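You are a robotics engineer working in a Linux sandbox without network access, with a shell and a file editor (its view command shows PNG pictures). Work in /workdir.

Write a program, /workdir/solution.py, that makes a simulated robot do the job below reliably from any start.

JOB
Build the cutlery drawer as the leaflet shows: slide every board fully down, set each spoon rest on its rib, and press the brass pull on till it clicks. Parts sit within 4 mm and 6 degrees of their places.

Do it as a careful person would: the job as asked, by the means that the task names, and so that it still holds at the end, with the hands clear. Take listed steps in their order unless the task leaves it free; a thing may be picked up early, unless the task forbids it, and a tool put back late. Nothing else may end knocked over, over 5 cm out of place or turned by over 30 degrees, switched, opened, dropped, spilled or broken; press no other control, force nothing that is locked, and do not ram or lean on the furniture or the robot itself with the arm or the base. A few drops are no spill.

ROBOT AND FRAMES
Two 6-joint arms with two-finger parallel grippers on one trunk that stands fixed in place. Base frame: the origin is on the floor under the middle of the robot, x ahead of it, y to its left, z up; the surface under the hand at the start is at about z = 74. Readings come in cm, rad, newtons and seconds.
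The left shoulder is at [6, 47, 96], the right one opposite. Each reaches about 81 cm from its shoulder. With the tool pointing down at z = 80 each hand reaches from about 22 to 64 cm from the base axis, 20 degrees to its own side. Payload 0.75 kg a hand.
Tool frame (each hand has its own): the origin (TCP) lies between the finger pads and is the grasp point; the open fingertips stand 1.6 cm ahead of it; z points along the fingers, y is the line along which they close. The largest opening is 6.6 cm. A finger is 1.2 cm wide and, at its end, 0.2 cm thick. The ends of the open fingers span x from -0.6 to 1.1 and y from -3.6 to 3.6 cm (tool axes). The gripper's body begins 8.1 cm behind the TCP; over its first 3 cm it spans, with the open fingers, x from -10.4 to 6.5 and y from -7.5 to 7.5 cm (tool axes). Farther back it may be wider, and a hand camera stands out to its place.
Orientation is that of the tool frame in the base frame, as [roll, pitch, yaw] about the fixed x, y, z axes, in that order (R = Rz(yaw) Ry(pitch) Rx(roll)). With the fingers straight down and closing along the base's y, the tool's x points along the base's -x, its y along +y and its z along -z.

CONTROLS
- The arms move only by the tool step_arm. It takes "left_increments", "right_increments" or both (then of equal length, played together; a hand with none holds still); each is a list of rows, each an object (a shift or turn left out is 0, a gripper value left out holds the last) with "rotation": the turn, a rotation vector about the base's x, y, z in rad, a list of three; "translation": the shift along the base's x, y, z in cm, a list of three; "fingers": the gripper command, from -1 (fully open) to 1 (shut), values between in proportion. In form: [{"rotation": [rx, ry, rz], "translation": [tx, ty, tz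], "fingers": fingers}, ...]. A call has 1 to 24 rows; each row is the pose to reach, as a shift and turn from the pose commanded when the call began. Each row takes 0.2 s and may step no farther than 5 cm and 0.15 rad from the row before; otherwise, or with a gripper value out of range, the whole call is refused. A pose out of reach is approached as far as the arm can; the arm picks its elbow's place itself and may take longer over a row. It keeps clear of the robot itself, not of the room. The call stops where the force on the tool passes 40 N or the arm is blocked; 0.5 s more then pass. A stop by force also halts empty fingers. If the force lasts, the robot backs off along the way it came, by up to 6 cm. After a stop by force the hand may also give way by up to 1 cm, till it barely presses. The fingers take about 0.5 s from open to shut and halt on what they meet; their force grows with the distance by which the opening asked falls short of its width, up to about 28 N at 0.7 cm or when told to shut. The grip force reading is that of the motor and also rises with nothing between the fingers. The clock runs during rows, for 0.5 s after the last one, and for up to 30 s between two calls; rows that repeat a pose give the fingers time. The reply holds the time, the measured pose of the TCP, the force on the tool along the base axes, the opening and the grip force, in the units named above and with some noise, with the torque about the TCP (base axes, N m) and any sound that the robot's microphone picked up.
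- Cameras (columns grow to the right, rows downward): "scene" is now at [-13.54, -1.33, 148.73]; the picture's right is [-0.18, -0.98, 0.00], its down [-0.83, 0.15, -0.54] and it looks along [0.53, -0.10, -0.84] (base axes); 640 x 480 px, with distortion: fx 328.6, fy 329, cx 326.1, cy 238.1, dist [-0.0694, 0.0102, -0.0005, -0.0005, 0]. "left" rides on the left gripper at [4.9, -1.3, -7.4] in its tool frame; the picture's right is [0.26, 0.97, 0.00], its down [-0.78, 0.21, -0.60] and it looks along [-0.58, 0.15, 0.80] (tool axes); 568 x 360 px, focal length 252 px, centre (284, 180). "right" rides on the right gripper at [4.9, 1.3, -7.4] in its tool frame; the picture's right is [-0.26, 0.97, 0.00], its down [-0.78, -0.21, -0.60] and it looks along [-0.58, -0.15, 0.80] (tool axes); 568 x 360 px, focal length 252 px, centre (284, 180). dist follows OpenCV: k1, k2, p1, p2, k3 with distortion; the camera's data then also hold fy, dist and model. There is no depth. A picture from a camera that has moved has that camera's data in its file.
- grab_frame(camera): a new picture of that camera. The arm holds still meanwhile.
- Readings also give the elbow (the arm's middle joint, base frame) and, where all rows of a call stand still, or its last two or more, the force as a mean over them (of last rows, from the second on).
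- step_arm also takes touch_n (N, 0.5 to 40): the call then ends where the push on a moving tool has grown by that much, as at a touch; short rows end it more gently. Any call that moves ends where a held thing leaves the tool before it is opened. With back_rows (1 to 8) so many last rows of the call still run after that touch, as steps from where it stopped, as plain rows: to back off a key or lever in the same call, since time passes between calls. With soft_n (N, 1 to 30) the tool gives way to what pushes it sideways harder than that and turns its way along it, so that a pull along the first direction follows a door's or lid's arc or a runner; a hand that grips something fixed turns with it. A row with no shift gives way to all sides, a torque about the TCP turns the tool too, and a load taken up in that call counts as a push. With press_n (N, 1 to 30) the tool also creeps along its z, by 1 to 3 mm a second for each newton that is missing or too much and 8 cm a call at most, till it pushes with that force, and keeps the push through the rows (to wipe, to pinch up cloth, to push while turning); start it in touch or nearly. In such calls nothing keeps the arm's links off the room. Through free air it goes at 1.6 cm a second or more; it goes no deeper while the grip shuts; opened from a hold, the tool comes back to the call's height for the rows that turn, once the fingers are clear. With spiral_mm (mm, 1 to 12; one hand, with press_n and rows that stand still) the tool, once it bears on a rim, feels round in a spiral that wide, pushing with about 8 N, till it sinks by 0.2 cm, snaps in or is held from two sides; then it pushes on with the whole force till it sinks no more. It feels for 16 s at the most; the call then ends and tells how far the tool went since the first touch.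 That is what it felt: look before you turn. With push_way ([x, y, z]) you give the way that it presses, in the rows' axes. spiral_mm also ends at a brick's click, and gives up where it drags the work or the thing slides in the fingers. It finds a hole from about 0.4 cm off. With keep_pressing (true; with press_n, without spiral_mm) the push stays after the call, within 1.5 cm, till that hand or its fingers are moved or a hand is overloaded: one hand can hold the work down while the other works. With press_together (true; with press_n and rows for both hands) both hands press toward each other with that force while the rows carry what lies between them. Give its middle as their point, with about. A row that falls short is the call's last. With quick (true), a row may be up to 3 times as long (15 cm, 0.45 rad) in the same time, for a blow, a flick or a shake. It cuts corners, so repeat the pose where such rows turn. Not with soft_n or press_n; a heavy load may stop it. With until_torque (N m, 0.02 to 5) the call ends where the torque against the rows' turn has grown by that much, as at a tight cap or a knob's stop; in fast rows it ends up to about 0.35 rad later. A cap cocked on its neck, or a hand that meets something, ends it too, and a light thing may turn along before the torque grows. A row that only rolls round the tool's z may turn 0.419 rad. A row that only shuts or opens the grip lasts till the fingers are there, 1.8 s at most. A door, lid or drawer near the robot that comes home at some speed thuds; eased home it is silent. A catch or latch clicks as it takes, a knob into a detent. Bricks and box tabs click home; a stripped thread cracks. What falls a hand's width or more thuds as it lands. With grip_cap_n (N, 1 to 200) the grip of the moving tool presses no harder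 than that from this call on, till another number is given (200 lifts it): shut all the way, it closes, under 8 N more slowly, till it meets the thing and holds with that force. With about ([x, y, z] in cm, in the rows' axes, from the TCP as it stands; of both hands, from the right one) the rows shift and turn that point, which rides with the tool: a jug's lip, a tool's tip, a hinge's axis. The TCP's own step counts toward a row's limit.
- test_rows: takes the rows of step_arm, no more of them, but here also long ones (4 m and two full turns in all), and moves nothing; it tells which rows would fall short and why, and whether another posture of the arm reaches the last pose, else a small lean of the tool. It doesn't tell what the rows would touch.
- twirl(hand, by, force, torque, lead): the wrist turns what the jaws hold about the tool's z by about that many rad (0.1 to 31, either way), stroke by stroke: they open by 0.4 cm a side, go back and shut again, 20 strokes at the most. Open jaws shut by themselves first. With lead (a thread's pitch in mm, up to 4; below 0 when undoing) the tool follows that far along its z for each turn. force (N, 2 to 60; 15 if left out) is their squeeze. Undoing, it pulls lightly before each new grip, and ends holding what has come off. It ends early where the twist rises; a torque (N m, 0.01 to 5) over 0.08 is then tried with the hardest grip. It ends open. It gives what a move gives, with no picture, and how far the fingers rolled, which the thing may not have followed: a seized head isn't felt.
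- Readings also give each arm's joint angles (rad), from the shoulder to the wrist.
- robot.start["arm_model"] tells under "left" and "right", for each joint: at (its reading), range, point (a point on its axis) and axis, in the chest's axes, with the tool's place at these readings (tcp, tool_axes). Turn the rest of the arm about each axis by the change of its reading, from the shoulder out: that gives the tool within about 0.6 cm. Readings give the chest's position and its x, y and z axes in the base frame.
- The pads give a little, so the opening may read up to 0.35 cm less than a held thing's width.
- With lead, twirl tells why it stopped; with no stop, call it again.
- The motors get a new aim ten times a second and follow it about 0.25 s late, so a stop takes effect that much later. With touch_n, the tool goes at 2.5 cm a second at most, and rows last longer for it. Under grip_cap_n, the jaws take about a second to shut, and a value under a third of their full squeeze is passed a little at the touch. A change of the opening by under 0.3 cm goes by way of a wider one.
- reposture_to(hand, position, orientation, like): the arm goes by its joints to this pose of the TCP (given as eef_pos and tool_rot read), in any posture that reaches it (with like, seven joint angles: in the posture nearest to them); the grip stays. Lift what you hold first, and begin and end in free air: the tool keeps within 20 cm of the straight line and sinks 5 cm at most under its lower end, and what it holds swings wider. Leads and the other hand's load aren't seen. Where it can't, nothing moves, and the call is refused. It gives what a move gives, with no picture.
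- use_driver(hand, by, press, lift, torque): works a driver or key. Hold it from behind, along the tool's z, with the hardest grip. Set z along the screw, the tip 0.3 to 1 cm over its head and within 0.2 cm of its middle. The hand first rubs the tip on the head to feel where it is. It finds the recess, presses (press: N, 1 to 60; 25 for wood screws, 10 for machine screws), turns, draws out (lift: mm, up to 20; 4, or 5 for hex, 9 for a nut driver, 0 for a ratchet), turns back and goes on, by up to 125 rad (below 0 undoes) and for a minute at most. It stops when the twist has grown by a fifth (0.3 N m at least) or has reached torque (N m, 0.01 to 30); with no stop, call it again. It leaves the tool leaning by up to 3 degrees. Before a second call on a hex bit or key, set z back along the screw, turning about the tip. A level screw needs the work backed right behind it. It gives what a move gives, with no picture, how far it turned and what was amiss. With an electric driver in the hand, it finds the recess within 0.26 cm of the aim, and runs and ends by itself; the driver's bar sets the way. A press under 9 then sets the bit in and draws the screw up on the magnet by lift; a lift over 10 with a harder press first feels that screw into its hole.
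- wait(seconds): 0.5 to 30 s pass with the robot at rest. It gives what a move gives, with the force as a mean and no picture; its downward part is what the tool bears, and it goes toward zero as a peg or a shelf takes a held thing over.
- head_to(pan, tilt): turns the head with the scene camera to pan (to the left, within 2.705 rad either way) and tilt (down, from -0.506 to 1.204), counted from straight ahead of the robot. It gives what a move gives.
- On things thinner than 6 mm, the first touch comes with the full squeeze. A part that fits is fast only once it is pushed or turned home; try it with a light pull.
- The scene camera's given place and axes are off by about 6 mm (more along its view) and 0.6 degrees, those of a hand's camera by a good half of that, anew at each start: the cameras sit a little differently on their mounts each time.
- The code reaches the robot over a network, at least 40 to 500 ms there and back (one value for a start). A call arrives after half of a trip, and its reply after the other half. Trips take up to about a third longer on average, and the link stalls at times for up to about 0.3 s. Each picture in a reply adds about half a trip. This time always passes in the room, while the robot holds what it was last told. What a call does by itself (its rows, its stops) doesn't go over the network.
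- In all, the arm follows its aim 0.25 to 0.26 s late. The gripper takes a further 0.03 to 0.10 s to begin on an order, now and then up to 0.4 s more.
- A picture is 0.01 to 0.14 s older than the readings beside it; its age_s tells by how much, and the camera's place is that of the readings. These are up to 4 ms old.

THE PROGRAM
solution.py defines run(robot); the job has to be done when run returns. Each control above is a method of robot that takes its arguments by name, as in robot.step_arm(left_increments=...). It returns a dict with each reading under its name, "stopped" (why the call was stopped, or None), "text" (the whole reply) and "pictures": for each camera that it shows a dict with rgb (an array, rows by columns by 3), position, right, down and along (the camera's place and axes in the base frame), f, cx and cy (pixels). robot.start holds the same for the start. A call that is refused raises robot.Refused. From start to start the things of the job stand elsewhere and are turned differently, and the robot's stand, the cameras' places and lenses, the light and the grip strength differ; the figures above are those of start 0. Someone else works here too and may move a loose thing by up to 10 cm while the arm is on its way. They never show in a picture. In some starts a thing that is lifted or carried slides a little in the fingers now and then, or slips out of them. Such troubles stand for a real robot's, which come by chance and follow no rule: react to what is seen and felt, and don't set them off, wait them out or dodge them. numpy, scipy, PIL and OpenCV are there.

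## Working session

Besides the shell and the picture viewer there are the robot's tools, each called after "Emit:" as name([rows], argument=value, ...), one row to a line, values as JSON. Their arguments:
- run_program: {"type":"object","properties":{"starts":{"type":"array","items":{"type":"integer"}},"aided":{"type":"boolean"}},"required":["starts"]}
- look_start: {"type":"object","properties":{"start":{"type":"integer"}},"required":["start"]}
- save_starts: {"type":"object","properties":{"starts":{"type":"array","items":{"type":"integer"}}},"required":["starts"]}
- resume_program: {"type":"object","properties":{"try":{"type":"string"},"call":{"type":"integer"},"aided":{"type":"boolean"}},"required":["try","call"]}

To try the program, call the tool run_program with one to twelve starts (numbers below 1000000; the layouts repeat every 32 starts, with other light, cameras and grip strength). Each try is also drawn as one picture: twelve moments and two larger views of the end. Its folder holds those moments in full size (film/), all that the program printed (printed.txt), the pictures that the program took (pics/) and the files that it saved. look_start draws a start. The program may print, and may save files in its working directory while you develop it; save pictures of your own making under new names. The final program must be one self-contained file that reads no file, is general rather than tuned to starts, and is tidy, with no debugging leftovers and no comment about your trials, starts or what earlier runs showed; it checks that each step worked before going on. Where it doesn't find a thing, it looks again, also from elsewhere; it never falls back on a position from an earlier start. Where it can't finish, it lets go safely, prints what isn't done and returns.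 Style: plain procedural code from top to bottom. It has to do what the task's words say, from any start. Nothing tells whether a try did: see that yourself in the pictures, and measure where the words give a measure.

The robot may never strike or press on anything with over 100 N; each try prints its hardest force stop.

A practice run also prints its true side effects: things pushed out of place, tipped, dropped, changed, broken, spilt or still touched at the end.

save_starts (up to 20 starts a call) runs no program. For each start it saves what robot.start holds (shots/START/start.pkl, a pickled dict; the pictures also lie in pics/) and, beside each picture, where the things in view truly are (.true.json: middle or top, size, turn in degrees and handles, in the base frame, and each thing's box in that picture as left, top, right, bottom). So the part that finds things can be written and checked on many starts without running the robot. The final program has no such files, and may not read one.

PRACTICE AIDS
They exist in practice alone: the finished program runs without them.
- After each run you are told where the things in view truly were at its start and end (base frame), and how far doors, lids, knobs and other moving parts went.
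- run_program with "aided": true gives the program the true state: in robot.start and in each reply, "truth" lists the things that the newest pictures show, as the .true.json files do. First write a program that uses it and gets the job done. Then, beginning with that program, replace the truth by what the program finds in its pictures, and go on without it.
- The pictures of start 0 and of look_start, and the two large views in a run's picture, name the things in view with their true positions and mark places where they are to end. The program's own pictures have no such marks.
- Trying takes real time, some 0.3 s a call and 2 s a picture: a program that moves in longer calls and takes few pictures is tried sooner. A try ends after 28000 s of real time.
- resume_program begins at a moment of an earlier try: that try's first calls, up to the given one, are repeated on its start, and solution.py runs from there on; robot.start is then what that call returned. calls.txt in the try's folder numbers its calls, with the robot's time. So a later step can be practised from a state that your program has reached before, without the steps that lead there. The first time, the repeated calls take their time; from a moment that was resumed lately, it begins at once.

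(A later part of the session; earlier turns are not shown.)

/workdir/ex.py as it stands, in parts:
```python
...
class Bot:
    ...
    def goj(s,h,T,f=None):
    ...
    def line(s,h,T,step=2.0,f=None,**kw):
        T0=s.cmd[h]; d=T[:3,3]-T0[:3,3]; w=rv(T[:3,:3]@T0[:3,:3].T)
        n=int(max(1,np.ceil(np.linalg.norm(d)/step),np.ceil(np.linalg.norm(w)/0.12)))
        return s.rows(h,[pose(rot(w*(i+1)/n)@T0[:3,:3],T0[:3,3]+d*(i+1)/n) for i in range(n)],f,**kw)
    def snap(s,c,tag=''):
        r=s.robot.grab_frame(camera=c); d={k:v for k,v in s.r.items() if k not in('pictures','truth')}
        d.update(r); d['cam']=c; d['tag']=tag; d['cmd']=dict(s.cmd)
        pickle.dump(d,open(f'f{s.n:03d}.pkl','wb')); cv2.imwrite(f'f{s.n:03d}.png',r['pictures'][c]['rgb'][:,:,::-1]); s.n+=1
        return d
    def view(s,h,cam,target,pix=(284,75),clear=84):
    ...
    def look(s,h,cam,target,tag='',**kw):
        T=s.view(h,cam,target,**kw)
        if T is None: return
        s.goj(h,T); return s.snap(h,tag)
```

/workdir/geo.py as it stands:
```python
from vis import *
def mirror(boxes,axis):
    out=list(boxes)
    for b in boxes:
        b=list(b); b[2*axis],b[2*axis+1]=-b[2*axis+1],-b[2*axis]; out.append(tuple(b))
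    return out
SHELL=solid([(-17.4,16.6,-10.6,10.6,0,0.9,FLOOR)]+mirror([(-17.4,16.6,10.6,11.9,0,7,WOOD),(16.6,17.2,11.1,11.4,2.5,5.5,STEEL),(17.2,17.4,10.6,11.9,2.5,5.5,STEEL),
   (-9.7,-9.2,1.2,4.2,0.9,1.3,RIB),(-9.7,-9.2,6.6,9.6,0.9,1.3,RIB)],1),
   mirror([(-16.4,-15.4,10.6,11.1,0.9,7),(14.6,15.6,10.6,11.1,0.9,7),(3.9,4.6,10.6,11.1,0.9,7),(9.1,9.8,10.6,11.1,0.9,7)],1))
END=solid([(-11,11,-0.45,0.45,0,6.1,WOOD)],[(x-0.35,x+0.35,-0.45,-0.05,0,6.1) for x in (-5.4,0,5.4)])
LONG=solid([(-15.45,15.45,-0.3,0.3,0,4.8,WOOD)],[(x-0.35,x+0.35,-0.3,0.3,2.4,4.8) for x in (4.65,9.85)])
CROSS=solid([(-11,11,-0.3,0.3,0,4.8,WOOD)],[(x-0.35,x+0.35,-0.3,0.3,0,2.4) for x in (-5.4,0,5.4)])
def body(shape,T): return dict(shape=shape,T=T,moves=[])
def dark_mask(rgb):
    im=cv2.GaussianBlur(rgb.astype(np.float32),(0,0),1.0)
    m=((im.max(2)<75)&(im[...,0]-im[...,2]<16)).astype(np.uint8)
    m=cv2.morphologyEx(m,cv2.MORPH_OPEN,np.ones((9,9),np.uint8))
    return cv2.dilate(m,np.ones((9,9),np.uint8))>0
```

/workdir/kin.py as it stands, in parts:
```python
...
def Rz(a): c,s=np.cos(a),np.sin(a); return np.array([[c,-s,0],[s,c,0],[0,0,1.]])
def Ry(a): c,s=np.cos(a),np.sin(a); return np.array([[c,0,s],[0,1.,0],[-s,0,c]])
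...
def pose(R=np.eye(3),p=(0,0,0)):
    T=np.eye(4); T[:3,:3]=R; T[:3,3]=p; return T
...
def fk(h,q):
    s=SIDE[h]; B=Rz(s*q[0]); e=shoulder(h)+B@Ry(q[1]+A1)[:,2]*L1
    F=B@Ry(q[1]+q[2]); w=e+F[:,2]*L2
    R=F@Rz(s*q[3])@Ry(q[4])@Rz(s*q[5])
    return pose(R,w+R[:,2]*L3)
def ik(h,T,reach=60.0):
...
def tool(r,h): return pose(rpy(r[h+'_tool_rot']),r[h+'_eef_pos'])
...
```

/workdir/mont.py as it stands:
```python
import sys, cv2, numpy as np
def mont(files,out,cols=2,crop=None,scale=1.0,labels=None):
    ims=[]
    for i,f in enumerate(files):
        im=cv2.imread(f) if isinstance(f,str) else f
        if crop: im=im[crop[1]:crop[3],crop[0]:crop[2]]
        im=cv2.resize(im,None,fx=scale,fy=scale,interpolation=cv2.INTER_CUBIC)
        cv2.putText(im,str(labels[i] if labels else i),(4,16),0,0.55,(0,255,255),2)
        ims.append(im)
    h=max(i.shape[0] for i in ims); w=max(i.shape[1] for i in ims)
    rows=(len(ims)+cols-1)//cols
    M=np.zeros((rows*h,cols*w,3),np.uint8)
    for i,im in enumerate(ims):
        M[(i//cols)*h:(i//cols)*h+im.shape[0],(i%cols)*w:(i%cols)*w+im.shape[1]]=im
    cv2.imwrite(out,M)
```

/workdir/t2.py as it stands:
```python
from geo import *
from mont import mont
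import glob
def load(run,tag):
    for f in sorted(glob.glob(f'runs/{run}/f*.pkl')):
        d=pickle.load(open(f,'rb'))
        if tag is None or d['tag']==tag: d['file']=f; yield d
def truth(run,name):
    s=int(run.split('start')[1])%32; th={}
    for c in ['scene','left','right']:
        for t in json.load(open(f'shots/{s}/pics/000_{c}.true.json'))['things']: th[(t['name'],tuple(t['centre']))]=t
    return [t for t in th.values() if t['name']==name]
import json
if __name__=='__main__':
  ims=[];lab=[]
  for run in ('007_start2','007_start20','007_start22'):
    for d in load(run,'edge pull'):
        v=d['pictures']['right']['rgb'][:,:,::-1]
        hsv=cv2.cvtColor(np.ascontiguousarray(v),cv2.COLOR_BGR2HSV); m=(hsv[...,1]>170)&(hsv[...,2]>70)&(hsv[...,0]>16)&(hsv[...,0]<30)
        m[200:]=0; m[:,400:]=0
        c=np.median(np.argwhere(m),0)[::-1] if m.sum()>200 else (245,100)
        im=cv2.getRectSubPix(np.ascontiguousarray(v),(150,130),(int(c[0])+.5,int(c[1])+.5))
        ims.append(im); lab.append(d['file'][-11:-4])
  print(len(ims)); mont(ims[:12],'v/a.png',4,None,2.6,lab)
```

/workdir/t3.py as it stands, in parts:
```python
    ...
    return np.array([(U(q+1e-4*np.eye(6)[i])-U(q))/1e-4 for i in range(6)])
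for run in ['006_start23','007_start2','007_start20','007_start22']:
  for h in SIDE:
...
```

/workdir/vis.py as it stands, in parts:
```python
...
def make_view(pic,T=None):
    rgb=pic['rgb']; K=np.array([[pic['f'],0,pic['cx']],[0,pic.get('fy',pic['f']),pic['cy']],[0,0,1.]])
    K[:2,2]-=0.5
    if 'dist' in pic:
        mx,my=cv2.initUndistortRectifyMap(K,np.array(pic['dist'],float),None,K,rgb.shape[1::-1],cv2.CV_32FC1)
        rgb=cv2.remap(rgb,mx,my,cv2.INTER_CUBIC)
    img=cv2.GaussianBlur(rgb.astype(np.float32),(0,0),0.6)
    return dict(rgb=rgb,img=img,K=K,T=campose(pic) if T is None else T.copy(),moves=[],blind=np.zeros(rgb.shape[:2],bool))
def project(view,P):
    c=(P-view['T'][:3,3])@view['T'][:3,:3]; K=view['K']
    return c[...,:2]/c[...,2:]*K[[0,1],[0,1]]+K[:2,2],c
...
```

Emit:
run_program(starts=[20], aided=true)

```text
start 20: the program ran to its end; ended at 63 s after 55 calls; force stops 0; side effects: none; picture: runs/010_start20/film.png
truly, at the start (base frame, cm): drawer shell middle [41.4, -2.5, 77.5], turned -1.0 degrees; grooved end board middle [39.5, 36.5, 77.6], turned -90.0 degrees; grooved end board middle [39.5, 32.5, 77.6], turned -90.0 degrees; long divider middle [39.5, 28.5, 77.0], turned 0.0 degrees; long divider middle [39.5, 24.7, 77.0], turned 0.0 degrees; long divider middle [39.5, 20.9, 77.0], turned 0.0 degrees; cross divider middle [42.5, -30.0, 77.0], turned -90.0 degrees; cross divider middle [42.5, -33.8, 77.0], turned -90.0 degrees; spoon rest middle [36.8, -61.6, 75.3], turned -46.0 degrees; spoon rest middle [44.2, -51.1, 75.3], turned 154.0 degrees; spoon rest middle [64.0, -24.8, 75.3], turned -165.0 degrees; spoon rest middle [60.9, -46.5, 75.3], turned -142.0 degrees; drawer front middle [42.5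, -38.5, 78.8], turned -90.0 degrees; edge pull middle [37.3, -54.4, 74.8], turned -118.0 degrees
truly, at the end (base frame, cm): drawer shell middle [41.8, 4.0, 77.5], turned 1.0 degrees; grooved end board middle [39.5, 36.5, 77.6], turned -90.0 degrees; grooved end board middle [39.5, 32.5, 77.6], turned -90.0 degrees; long divider middle [39.5, 28.5, 77.0], turned 0.0 degrees; long divider middle [39.5, 24.7, 77.0], turned 0.0 degrees; long divider middle [39.5, 20.9, 77.0], turned 0.0 degrees; cross divider middle [42.5, -30.0, 77.0], turned -90.0 degrees; cross divider middle [42.5, -33.8, 77.0], turned -90.0 degrees; spoon rest middle [36.8, -61.6, 75.3], turned -46.0 degrees; spoon rest middle [44.2, -51.1, 75.3], turned 154.0 degrees; spoon rest middle [64.0, -24.8, 75.3], turned -165.0 degrees; spoon rest middle [60.9, -46.5, 75.3], turned -142.0 degrees; drawer front middle [42.5, -38.5, 78.8], turned -90.0 degrees; edge pull middle [37.3, -54.4, 74.8], turned -118.0 degrees; drawer leaflet middle [73.8, 2.6, 87.3], turned -100.0 degrees
  14. ] 25.3
step -12.0 [ -3.5  11.5  -1.1 -21.3  -4.9   0.1] err [ 8.5 23.5 10.9 -9.3  7.1 12.1] 26.1
step -18.0 [ -8.9   2.2  -4.3 -31.1 -14.8  -4.9] err [  9.1  20.2  13.7 -13.1   3.2  13.1] 26.9
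step -24.0 [-16.4  -2.  -11.8 -33.6 -21.2 -11.9] err [ 7.6 22.  12.2 -9.6  2.8 12.1] 27.7
step -18.0 [-17.2  -3.3 -13.1 -33.4 -15.7 -12.8] err [  0.8  14.7   4.9 -15.4   2.3   5.2] 28.5
step -12.0 [-16.1  -3.3 -12.6 -26.6 -12.8 -13. ] err [ -4.1   8.7  -0.6 -14.6  -0.8  -1. ] 29.2
step -6.0 [ -7.8  -4.5  -9.1 -22.1  -8.   -4.2] err [ -1.8   1.5  -3.1 -16.1  -2.    1.8] 30.0
step -0.0 [ -1.6  -3.1  -4.9 -15.7   0.6  -0.1] err [ -1.6  -3.1  -4.9 -15.7   0.6  -0.1] 30.8
step 6.0 [ 3.8  2.1  2.6 -8.2  3.9  6.9] err [ -2.2  -3.9  -3.4 -14.2  -2.1   0.9] 31.6
step 12.0 [10.4  4.8 15.7 -2.4  7.7 14.6] err [ -1.6  -7.2   3.7 -14.4  -4.3   2.6] 32.4
step 18.0 [16.5  9.7 23.5  4.3 12.3 21.1] err [ -1.5  -8.3   5.5 -13.7  -5.7   3.1] 33.3
step 24.0 [19.7 13.5 29.8 10.9 16.6 23.7] err [ -4.3 -10.5   5.8 -13.1  -7.4  -0.3] 34.1
step 49.0 [49.  39.1 53.5 31.  43.3 53.9] err [ -0.   -9.9   4.5 -18.   -5.7   4.9] 35.0
step 24.0 [30.5 37.8 43.6 12.4 18.  36.1] err [  6.5  13.8  19.6 -11.6  -6.   12.1] 35.9
step -1.0 [  3.7  20.1  13.4 -11.3   3.5   5.7] err [  4.7  21.1  14.4 -10.3   4.5   6.7] 36.6
step 24.0 [21.8 20.1 31.4 10.5 14.8 22.6] err [ -2.2  -3.9   7.4 -13.5  -9.2  -1.4] 37.4
step 26.0 [26.2 20.2 35.3 11.6 17.9 29.4] err [  0.2  -5.8   9.3 -14.4  -8.1   3.4] 38.2
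step 28.0 [26.3 19.9 35.6 14.4 22.5 30.4] err [ -1.7  -8.1   7.6 -13.6  -5.5   2.4] 39.0
step 30.0 [29.2 25.4 35.1 14.7 33.  35.5] err [ -0.8  -4.6   5.1 -15.3   3.    5.5] 39.8
step 32.0 [31.4 26.5 34.9 14.8 30.7 37.7] err [ -0.6  -5.5   2.9 -17.2  -1.3   5.7] 40.6
step 7.0 [14.4 25.3 26.9 -1.8  7.1 17.7] err [ 7.4 18.3 19.9 -8.8  0.1 10.7] 41.4
step 5.0 [13.8 23.8 23.  -4.7  4.9 16.4] err [ 8.8 18.8 18.  -9.7 -0.1 11.4] 42.2
step 3.0 [12.2 23.4 21.  -9.6  1.8 15.5] err [  9.2  20.4  18.  -12.6  -1.2  12.5] 43.0
step 1.0 [ 9.7 20.8 20.6 -9.4 -0.2 11. ] err [  8.7  19.8  19.6 -10.4  -1.2  10. ] 43.8
step -1.0 [ 10.5  20.4  14.8 -12.7  -0.8  13.1] err [ 11.5  21.4  15.8 -11.7   0.2  14.1] 44.6
wait -1.0 [ 10.4  19.4  13.1 -12.9  -1.   13. ] err [ 11.4  20.4  14.1 -11.9   0.   14. ] 47.2
wait -1.0 [  9.1  18.9  11.4 -11.5  -0.3  11.4] err [ 10.1  19.9  12.4 -10.5   0.7  12.4] 49.7
wait -1.0 [  8.   17.7  10.2 -10.9  -0.1  10. ] err [ 9.  18.7 11.2 -9.9  0.9 11. ] 52.3
 [-9.7, -16.5, 6.6] [42.21, -9.11, 80.02]
```

```bash
cd /workdir
cat > solution.py <<'E'
import sys; sys.path.insert(0,'/workdir')
from ex import *
def run(robot):
    b=Bot(robot); park=np.array([-0.1,-0.3,1.7,0,1.5,0])
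    b.goj('left',fk('left',park)); b.goj('right',fk('right',park)); b.snap('scene','park')
    P=np.array([30,6,96.])
    for f in (-1,1):
      for yaw in (0,np.pi/2,np.pi,np.pi*1.25):
        T=pose(Rz(yaw-0.3)@Ry(np.pi),P)
        if ik('left',T) is None: T=pose(Rz(yaw-0.3)@Ry(np.pi),P); print('noik',yaw); continue
        b.goj('left',T,f)
        d=Rz(-0.3)@[0,-1,0]
        b.look('right',P+d*24+[0,0,6],P+[0,0,6],'hand',pix=(284,120),clear=84)
        b.look('right',P+d*13+[0,0,1],P+[0,0,1],'hand',pix=(284,90),clear=84)
        b.look('right',P+d*24+[0,0,6],P+[0,0,6],'hand',pix=(284,120),clear=84) if 0 else b.goj('right',b.view('right',P+d*24+[0,0,6],P+[0,0,6],pix=(284,120)))
E
python - <<'E'
from ex import *
class R: start=pickle.load(open('shots/1/start.pkl','rb'))
b=Bot(R); P=np.array([30,6,96.]); d=Rz(-0.3)@[0,-1,0]
for a,z,pix in((24,6,(284,120)),(13,1,(284,90))):
    T=b.view('right',P+d*a+[0,0,z],P+[0,0,z],pix=pix); print(T, ik('right',T) if T is not None else None)
for yaw in (0,np.pi/2,np.pi,np.pi*1.25): print(ik('left',pose(Rz(yaw-0.3)@Ry(np.pi),P)))
E
```

```text
[[ -0.074  -0.98    0.184  25.881]
 [ -0.376   0.198   0.905  -8.668]
 [ -0.923  -0.002  -0.384 103.646]
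 [  0.      0.      0.      1.   ]] [ 0.895 -0.194  2.299  1.776  0.446 -1.994]
[[-0.276 -0.949  0.154 29.849]
 [-0.21   0.216  0.953  1.37 ]
 [-0.938  0.23  -0.259 99.34 ]
 [ 0.     0.     0.     1.   ]] [ 0.954  0.237  2.029  2.269  0.589 -2.246]
[ 1.041  0.427  1.304 -0.     1.41   0.741]
[ 1.041  0.427  1.304 -0.     1.41   2.312]
[ 1.041  0.427  1.304  0.     1.41  -2.4  ]
[ 1.041  0.427  1.304  0.     1.41  -1.615]
```

Emit:
run_program(starts=[1])

```text
start 1: the program ran to its end; ended at 81 s after 54 calls; force stops 0; side effects: none; picture: runs/011_start1/film.png
truly, at the start (base frame, cm): drawer shell middle [40.8, 1.0, 77.5], turned 92.0 degrees; grooved end board middle [39.5, 36.5, 77.6], turned -90.0 degrees; grooved end board middle [39.5, 32.5, 77.6], turned -90.0 degrees; long divider middle [39.5, 28.5, 77.0], turned 0.0 degrees; long divider middle [39.5, 24.7, 77.0], turned 0.0 degrees; long divider middle [39.5, 20.9, 77.0], turned 0.0 degrees; cross divider middle [42.5, -30.0, 77.0], turned -90.0 degrees; cross divider middle [42.5, -33.8, 77.0], turned -90.0 degrees; spoon rest middle [63.7, -34.6, 75.3], turned 120.0 degrees; spoon rest middle [57.9, -48.1, 75.3], turned 152.0 degrees; spoon rest middle [23.0, -39.0, 75.3], turned -40.0 degrees; spoon rest middle [39.0, -48.1, 75.3], turned -171.0 degrees; drawer front middle [42.5, -38.5, 78.8], turned -90.0 degrees; edge pull middle [51.3, -21.2, 74.8], turned -1.0 degrees; drawer leaflet middle [73.7, -7.1, 87.3], turned -94.0 degrees
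truly, at the end (base frame, cm): drawer shell middle [40.8, 1.0, 77.5], turned 92.0 degrees; grooved end board middle [39.5, 36.5, 77.6], turned -90.0 degrees; grooved end board middle [39.5, 32.5, 77.6], turned -90.0 degrees; long divider middle [39.5, 28.5, 77.0], turned 0.0 degrees; long divider middle [39.5, 24.7, 77.0], turned 0.0 degrees; long divider middle [39.5, 20.9, 77.0], turned 0.0 degrees; cross divider middle [42.5, -30.0, 77.0], turned -90.0 degrees; cross divider middle [42.5, -33.8, 77.0], turned -90.0 degrees; spoon rest middle [57.9, -48.1, 75.3], turned 152.0 degrees; spoon rest middle [23.0, -39.0, 75.3], turned -40.0 degrees; spoon rest middle [39.0, -48.1, 75.3], turned -171.0 degrees; drawer front middle [42.5, -38.5, 78.8], turned -90.0 degrees; edge pull middle [51.3, -21.2, 74.8], turned -1.0 degrees
```

```bash
cd /workdir && rm -f v/a.png && python -c "
from mont import *
import glob
f=sorted(glob.glob('runs/011_start1/f0*.png')); print(len(f))
mont([f[i] for i in (1,3,5,7,9,11)],'v/a.png',2,(0,0,568,300),1.5,[1,3,5,7,9,11])"
```

```text
17
```

View /workdir/v/a.png

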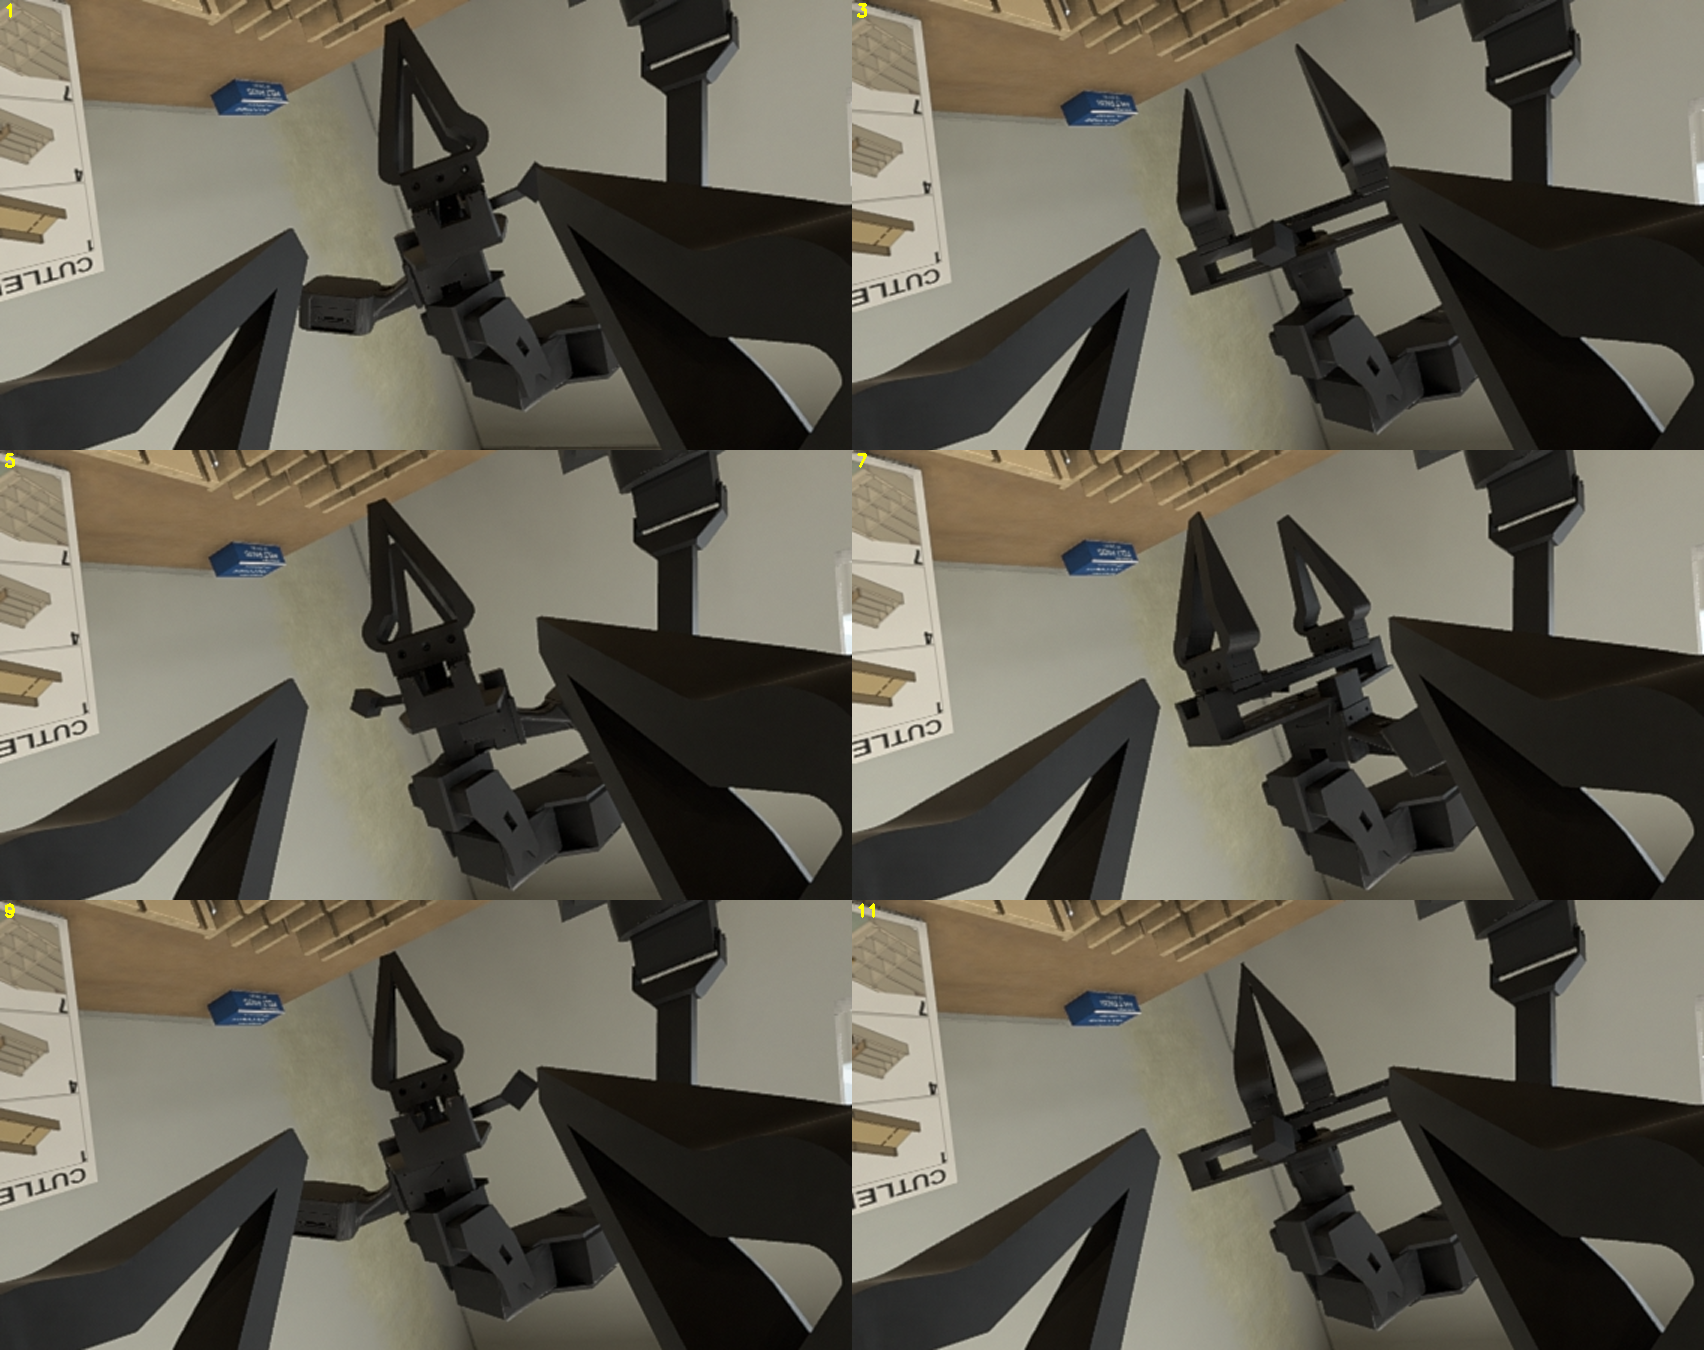

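```bash
cd /workdir && rm -f v/a.png && cat > t4.py <<'E'
from vis import *
from mont import mont
ims=[]
for n,ax in((9,0),(11,1),(10,0),(12,1)):
    d=pickle.load(open(f'runs/011_start1/f{n:03d}.pkl','rb')); v=make_view(d['pictures']['right']); T=tool(d,'left')
    s=24 if n%2 else 48; R=14 if n%2 else 7
    a,z=np.meshgrid(np.arange(-R*s,R*s)/s,np.arange(int(-(2*R-4)*s),4*s)/s); P=np.zeros(a.shape+(3,)); P[...,ax]=a; P[...,2]=z
    uv=project(v,P@T[:3,:3].T+T[:3,3])[0].astype(np.float32)
    im=cv2.remap(v['rgb'][:,:,::-1],uv[...,0],uv[...,1],cv2.INTER_CUBIC); im=((im/255.)**0.6*255).astype(np.uint8)
    for k in range(-30,30,1):
        c=(0,0,255) if k==0 else (255,120,0)
        if k%2==0 or n%2==0:
            x=(k+R)*s; y=(k+2*R-4)*s; cv2.line(im,(x,0),(x,2000),c,1); cv2.line(im,(0,y),(2000,y),c,1)
    ims.append(im)
mont(ims,'v/a.png',2)
E
python t4.py
```

```text
(no output)
```

View /workdir/v/a.png

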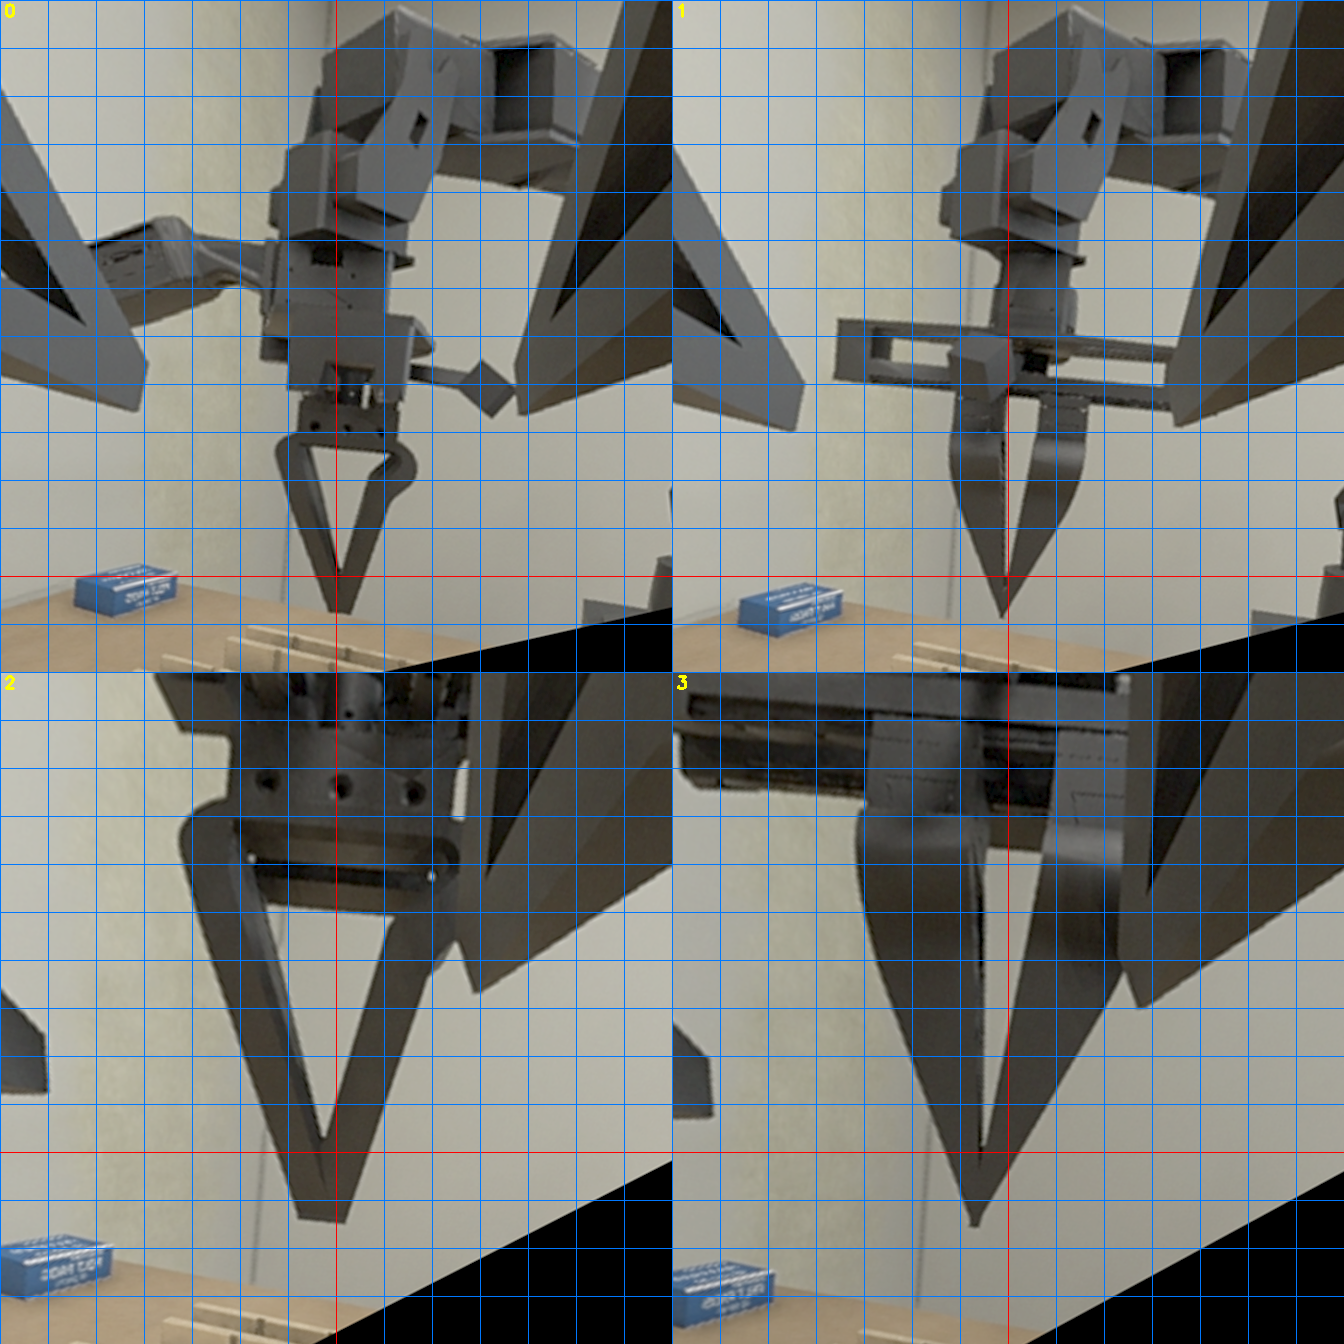

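```bash
cd /workdir
rm -f v/a.png; python - <<'E'
from t2 import *
ims=[];lab=[]
t=truth('008_start25','edge pull')[0]; print(t)
D=pickle.load(open('cal.pkl','rb'))
for d in load('008_start25',None):
    h=d['cam']
    if h=='scene': continue
    v=make_view(d['pictures'][h]); uv,c=project(v,np.array(t['centre']))
    loc=(v['T'][:3,3]-t['centre'])@Rz(np.radians(t['yaw']))
    print(d['file'],d['tag'],uv.round(),loc.round(1))
    ims.append(cv2.getRectSubPix(np.ascontiguousarray(v['rgb'][:,:,::-1]),(220,170),(float(uv[0]),float(uv[1])))); lab.append(d['file'][-7:-4]+str(loc.round()))
mont(ims[:12],'v/a.png',3,None,2.2,lab)
E
```

```text
{'name': 'edge pull', 'centre': [48.0, -60.6, 74.8], 'size': [4.0, 5.0, 1.6], 'yaw': -103.0, 'tilt': 0, 'foot_top_z': [74.0, 75.6], 'box': [100, 97, 145, 135]}
runs/008_start25/f000.pkl edge pull [234. 133.] [ 0.2 -1.5 14.2]
runs/008_start25/f001.pkl edge pull [237. 129.] [ 2.1 -9.  11.2]
runs/008_start25/f002.pkl edge pull [237. 123.] [  3.1 -12.9   7.3]
runs/008_start25/f003.pkl edge pull [239. 122.] [ 9.9 -8.6  7.4]
runs/008_start25/f004.pkl edge pull [237. 130.] [12.7 -0.4  8.2]
runs/008_start25/f005.pkl edge pull [233. 132.] [ -4.2 -12.9   7.1]
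runs/008_start25/f006.pkl edge pull [242. 131.] [-8.5 -8.3  9.7]
runs/008_start25/f007.pkl edge pull [241. 133.] [-11.   -0.2  10.6]
runs/008_start25/f008.pkl edge pull [238. 128.] [  0.  -16.2   5.6]
```

View /workdir/v/a.png

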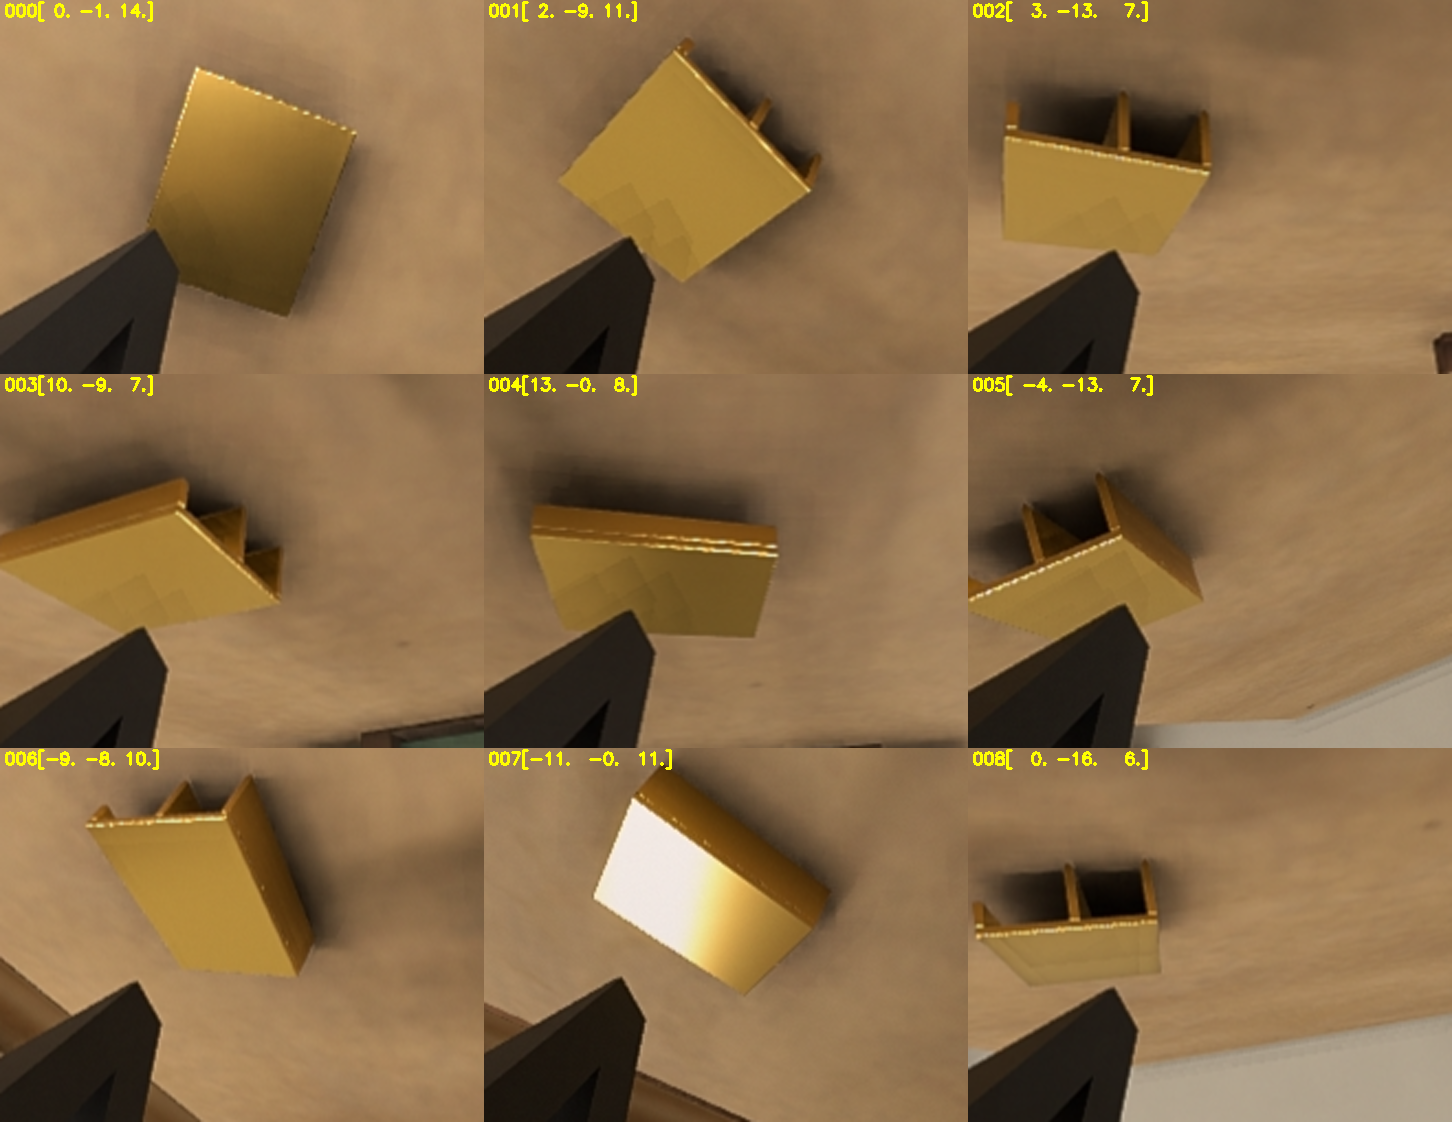

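```bash
cd /workdir && rm -f v/a.png; python - <<'E'
from t2 import *
D=pickle.load(open('cal.pkl','rb')); C={v['file']:v['T'] for v in D['V']}
ims=[];lab=[];L=[]
for run in ('006_start23','007_start2','007_start20','007_start22'):
  for d in load(run,None):
    h=d['cam']
    if h=='scene' or d['tag']=='fingers': continue
    v=make_view(d['pictures'][h],C.get(d['file']))
    for t in truth(run,'spoon rest'):
        uv,c=project(v,np.array(t['centre']))
        if 0<c[2]<19 and 40<uv[0]<530 and 20<uv[1]<170:
            loc=(v['T'][:3,3]-t['centre'])@Rz(np.radians(t['yaw']))
            im=cv2.getRectSubPix(np.ascontiguousarray(v['rgb'][:,:,::-1]),(150,130),(float(uv[0]),float(uv[1])))
            L.append((np.linalg.norm(loc),((im/255.)**0.6*255).astype(np.uint8),d['file'][9:-4].replace('start','')+str(loc.round())))
L.sort(key=lambda a:a[0]); print(len(L))
mont([l[1] for l in L[:16]],'v/a.png',4,None,2.5,[l[2] for l in L])
E
```

```text
5
```

View /workdir/v/a.png

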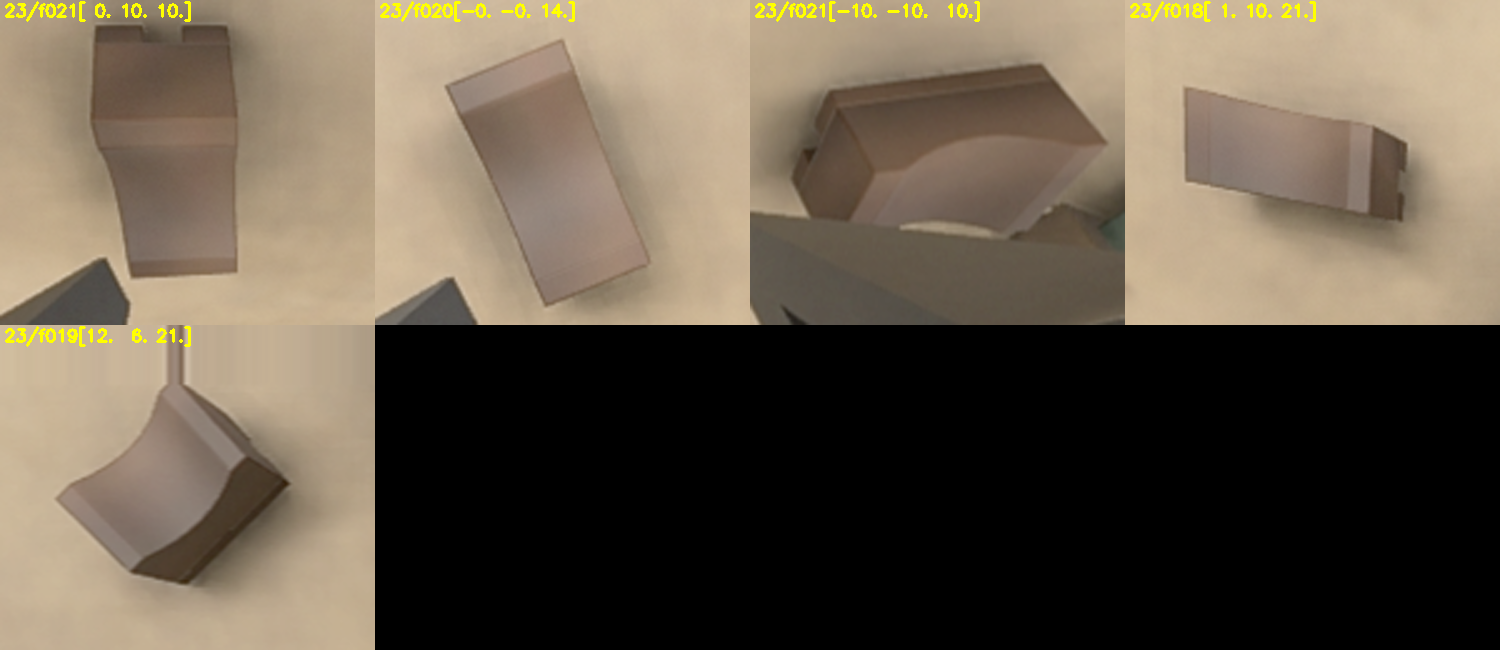

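```bash
cd /workdir && cat > t5.py <<'E'
from t2 import *
def jac(h,q):
    T=fk(h,q); J=[]
    for i in range(6):
        T2=fk(h,q+1e-5*np.eye(6)[i]); J.append(np.r_[(T2[:3,3]-T[:3,3])/100,rv(T2[:3,:3]@T[:3,:3].T)]/1e-5)
    return np.array(J).T
for run in ('006_start23','007_start2','007_start20','007_start22'):
  for h in SIDE:
    G=[];Tq=[];Q=[];last=None
    for d in load(run,None):
        if d['cam']!=h or d['tag']=='fingers' : continue
        qc=ik(h,d['cmd'][h],60.58); q=ik(h,tool(d,h),60.58)
        if qc is None or q is None or np.abs(qc-q).max()>0.08: continue
        G.append(qc-q); Q.append(q); Tq.append(jac(h,q).T@np.r_[d[h+'_force'],d[h+'_moment']])
    G=np.array(G)*1000;Tq=np.array(Tq)
    k=[-np.polyfit(G[:,j],Tq[:,j],1)[0]*1000 for j in range(6)]; c=[np.corrcoef(G[:,j],Tq[:,j])[0,1] for j in range(6)]
    print(run,h,len(G),'kp',np.round(k),'corr',np.round(c,2),'gap mean',G.mean(0).round(),'sd',G.std(0).round(),'tq sd',Tq.std(0).round(2))
E
python t5.py
```

```text
006_start23 left 10 kp [ -8. -33.  81.  -2. -46.   2.] corr [ 0.1   0.62 -0.63  0.16  0.47 -0.43] gap mean [  5.   3.  -2. -10. -16.   2.] sd [ 8. 18. 26. 18. 27. 17.] tq sd [0.64 0.95 3.32 0.23 2.64 0.09]
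006_start23 right 13 kp [ 16.  -8. 168.  -5. -66.   4.] corr [-0.27  0.13 -0.75  0.29  0.55 -0.58] gap mean [ 3. -7.  1. -3. -8. -1.] sd [ 7. 11. 13. 10. 16. 11.] tq sd [0.43 0.7  2.92 0.19 1.91 0.08]
007_start2 left 22 kp [  5. -16.  49.   1. -24.  -0.] corr [-0.11  0.32 -0.47 -0.09  0.3   0.08] gap mean [  4.   1.  -0. -11. -22.   8.] sd [ 7. 21. 32. 19. 33. 15.] tq sd [0.35 1.02 3.29 0.14 2.61 0.08]
007_start2 right 19 kp [ 22. -47.  25.  -0.  16.   2.] corr [-0.39  0.52 -0.15  0.04 -0.12 -0.31] gap mean [  1. -16.  11.  -4. -18.   0.] sd [ 9. 15. 25. 19. 24. 13.] tq sd [0.49 1.41 4.19 0.14 3.38 0.08]
007_start20 left 19 kp [ 24.  -6.  22.  -1. -10.   2.] corr [-0.42  0.17 -0.26  0.13  0.14 -0.37] gap mean [  3.  -2.   3.  -3. -30.   6.] sd [10. 22. 38. 20. 36. 22.] tq sd [0.56 0.76 3.23 0.19 2.49 0.14]
007_start20 right 19 kp [ 10. -23. 107.   2. -60.   1.] corr [-0.1   0.29 -0.54 -0.1   0.38 -0.22] gap mean [  6. -14.   1.  -9. -10.   9.] sd [ 7. 17. 20. 14. 18. 13.] tq sd [0.68 1.38 3.91 0.23 2.91 0.08]
007_start22 left 23 kp [  8. -16.  81.  -2. -36.   2.] corr [-0.13  0.36 -0.58  0.24  0.39 -0.26] gap mean [  5.  -6.  10.  -5. -26.   5.] sd [ 9. 19. 24. 17. 29. 14.] tq sd [0.52 0.84 3.42 0.17 2.65 0.11]
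007_start22 right 19 kp [ 31. -27. 149.   3. -91.   1.] corr [-0.48  0.37 -0.74 -0.24  0.51 -0.12] gap mean [  4. -10.  -3.  -5.  -5.   8.] sd [ 7. 14. 16. 17. 14. 14.] tq sd [0.46 1.01 3.32 0.21 2.46 0.11]
```

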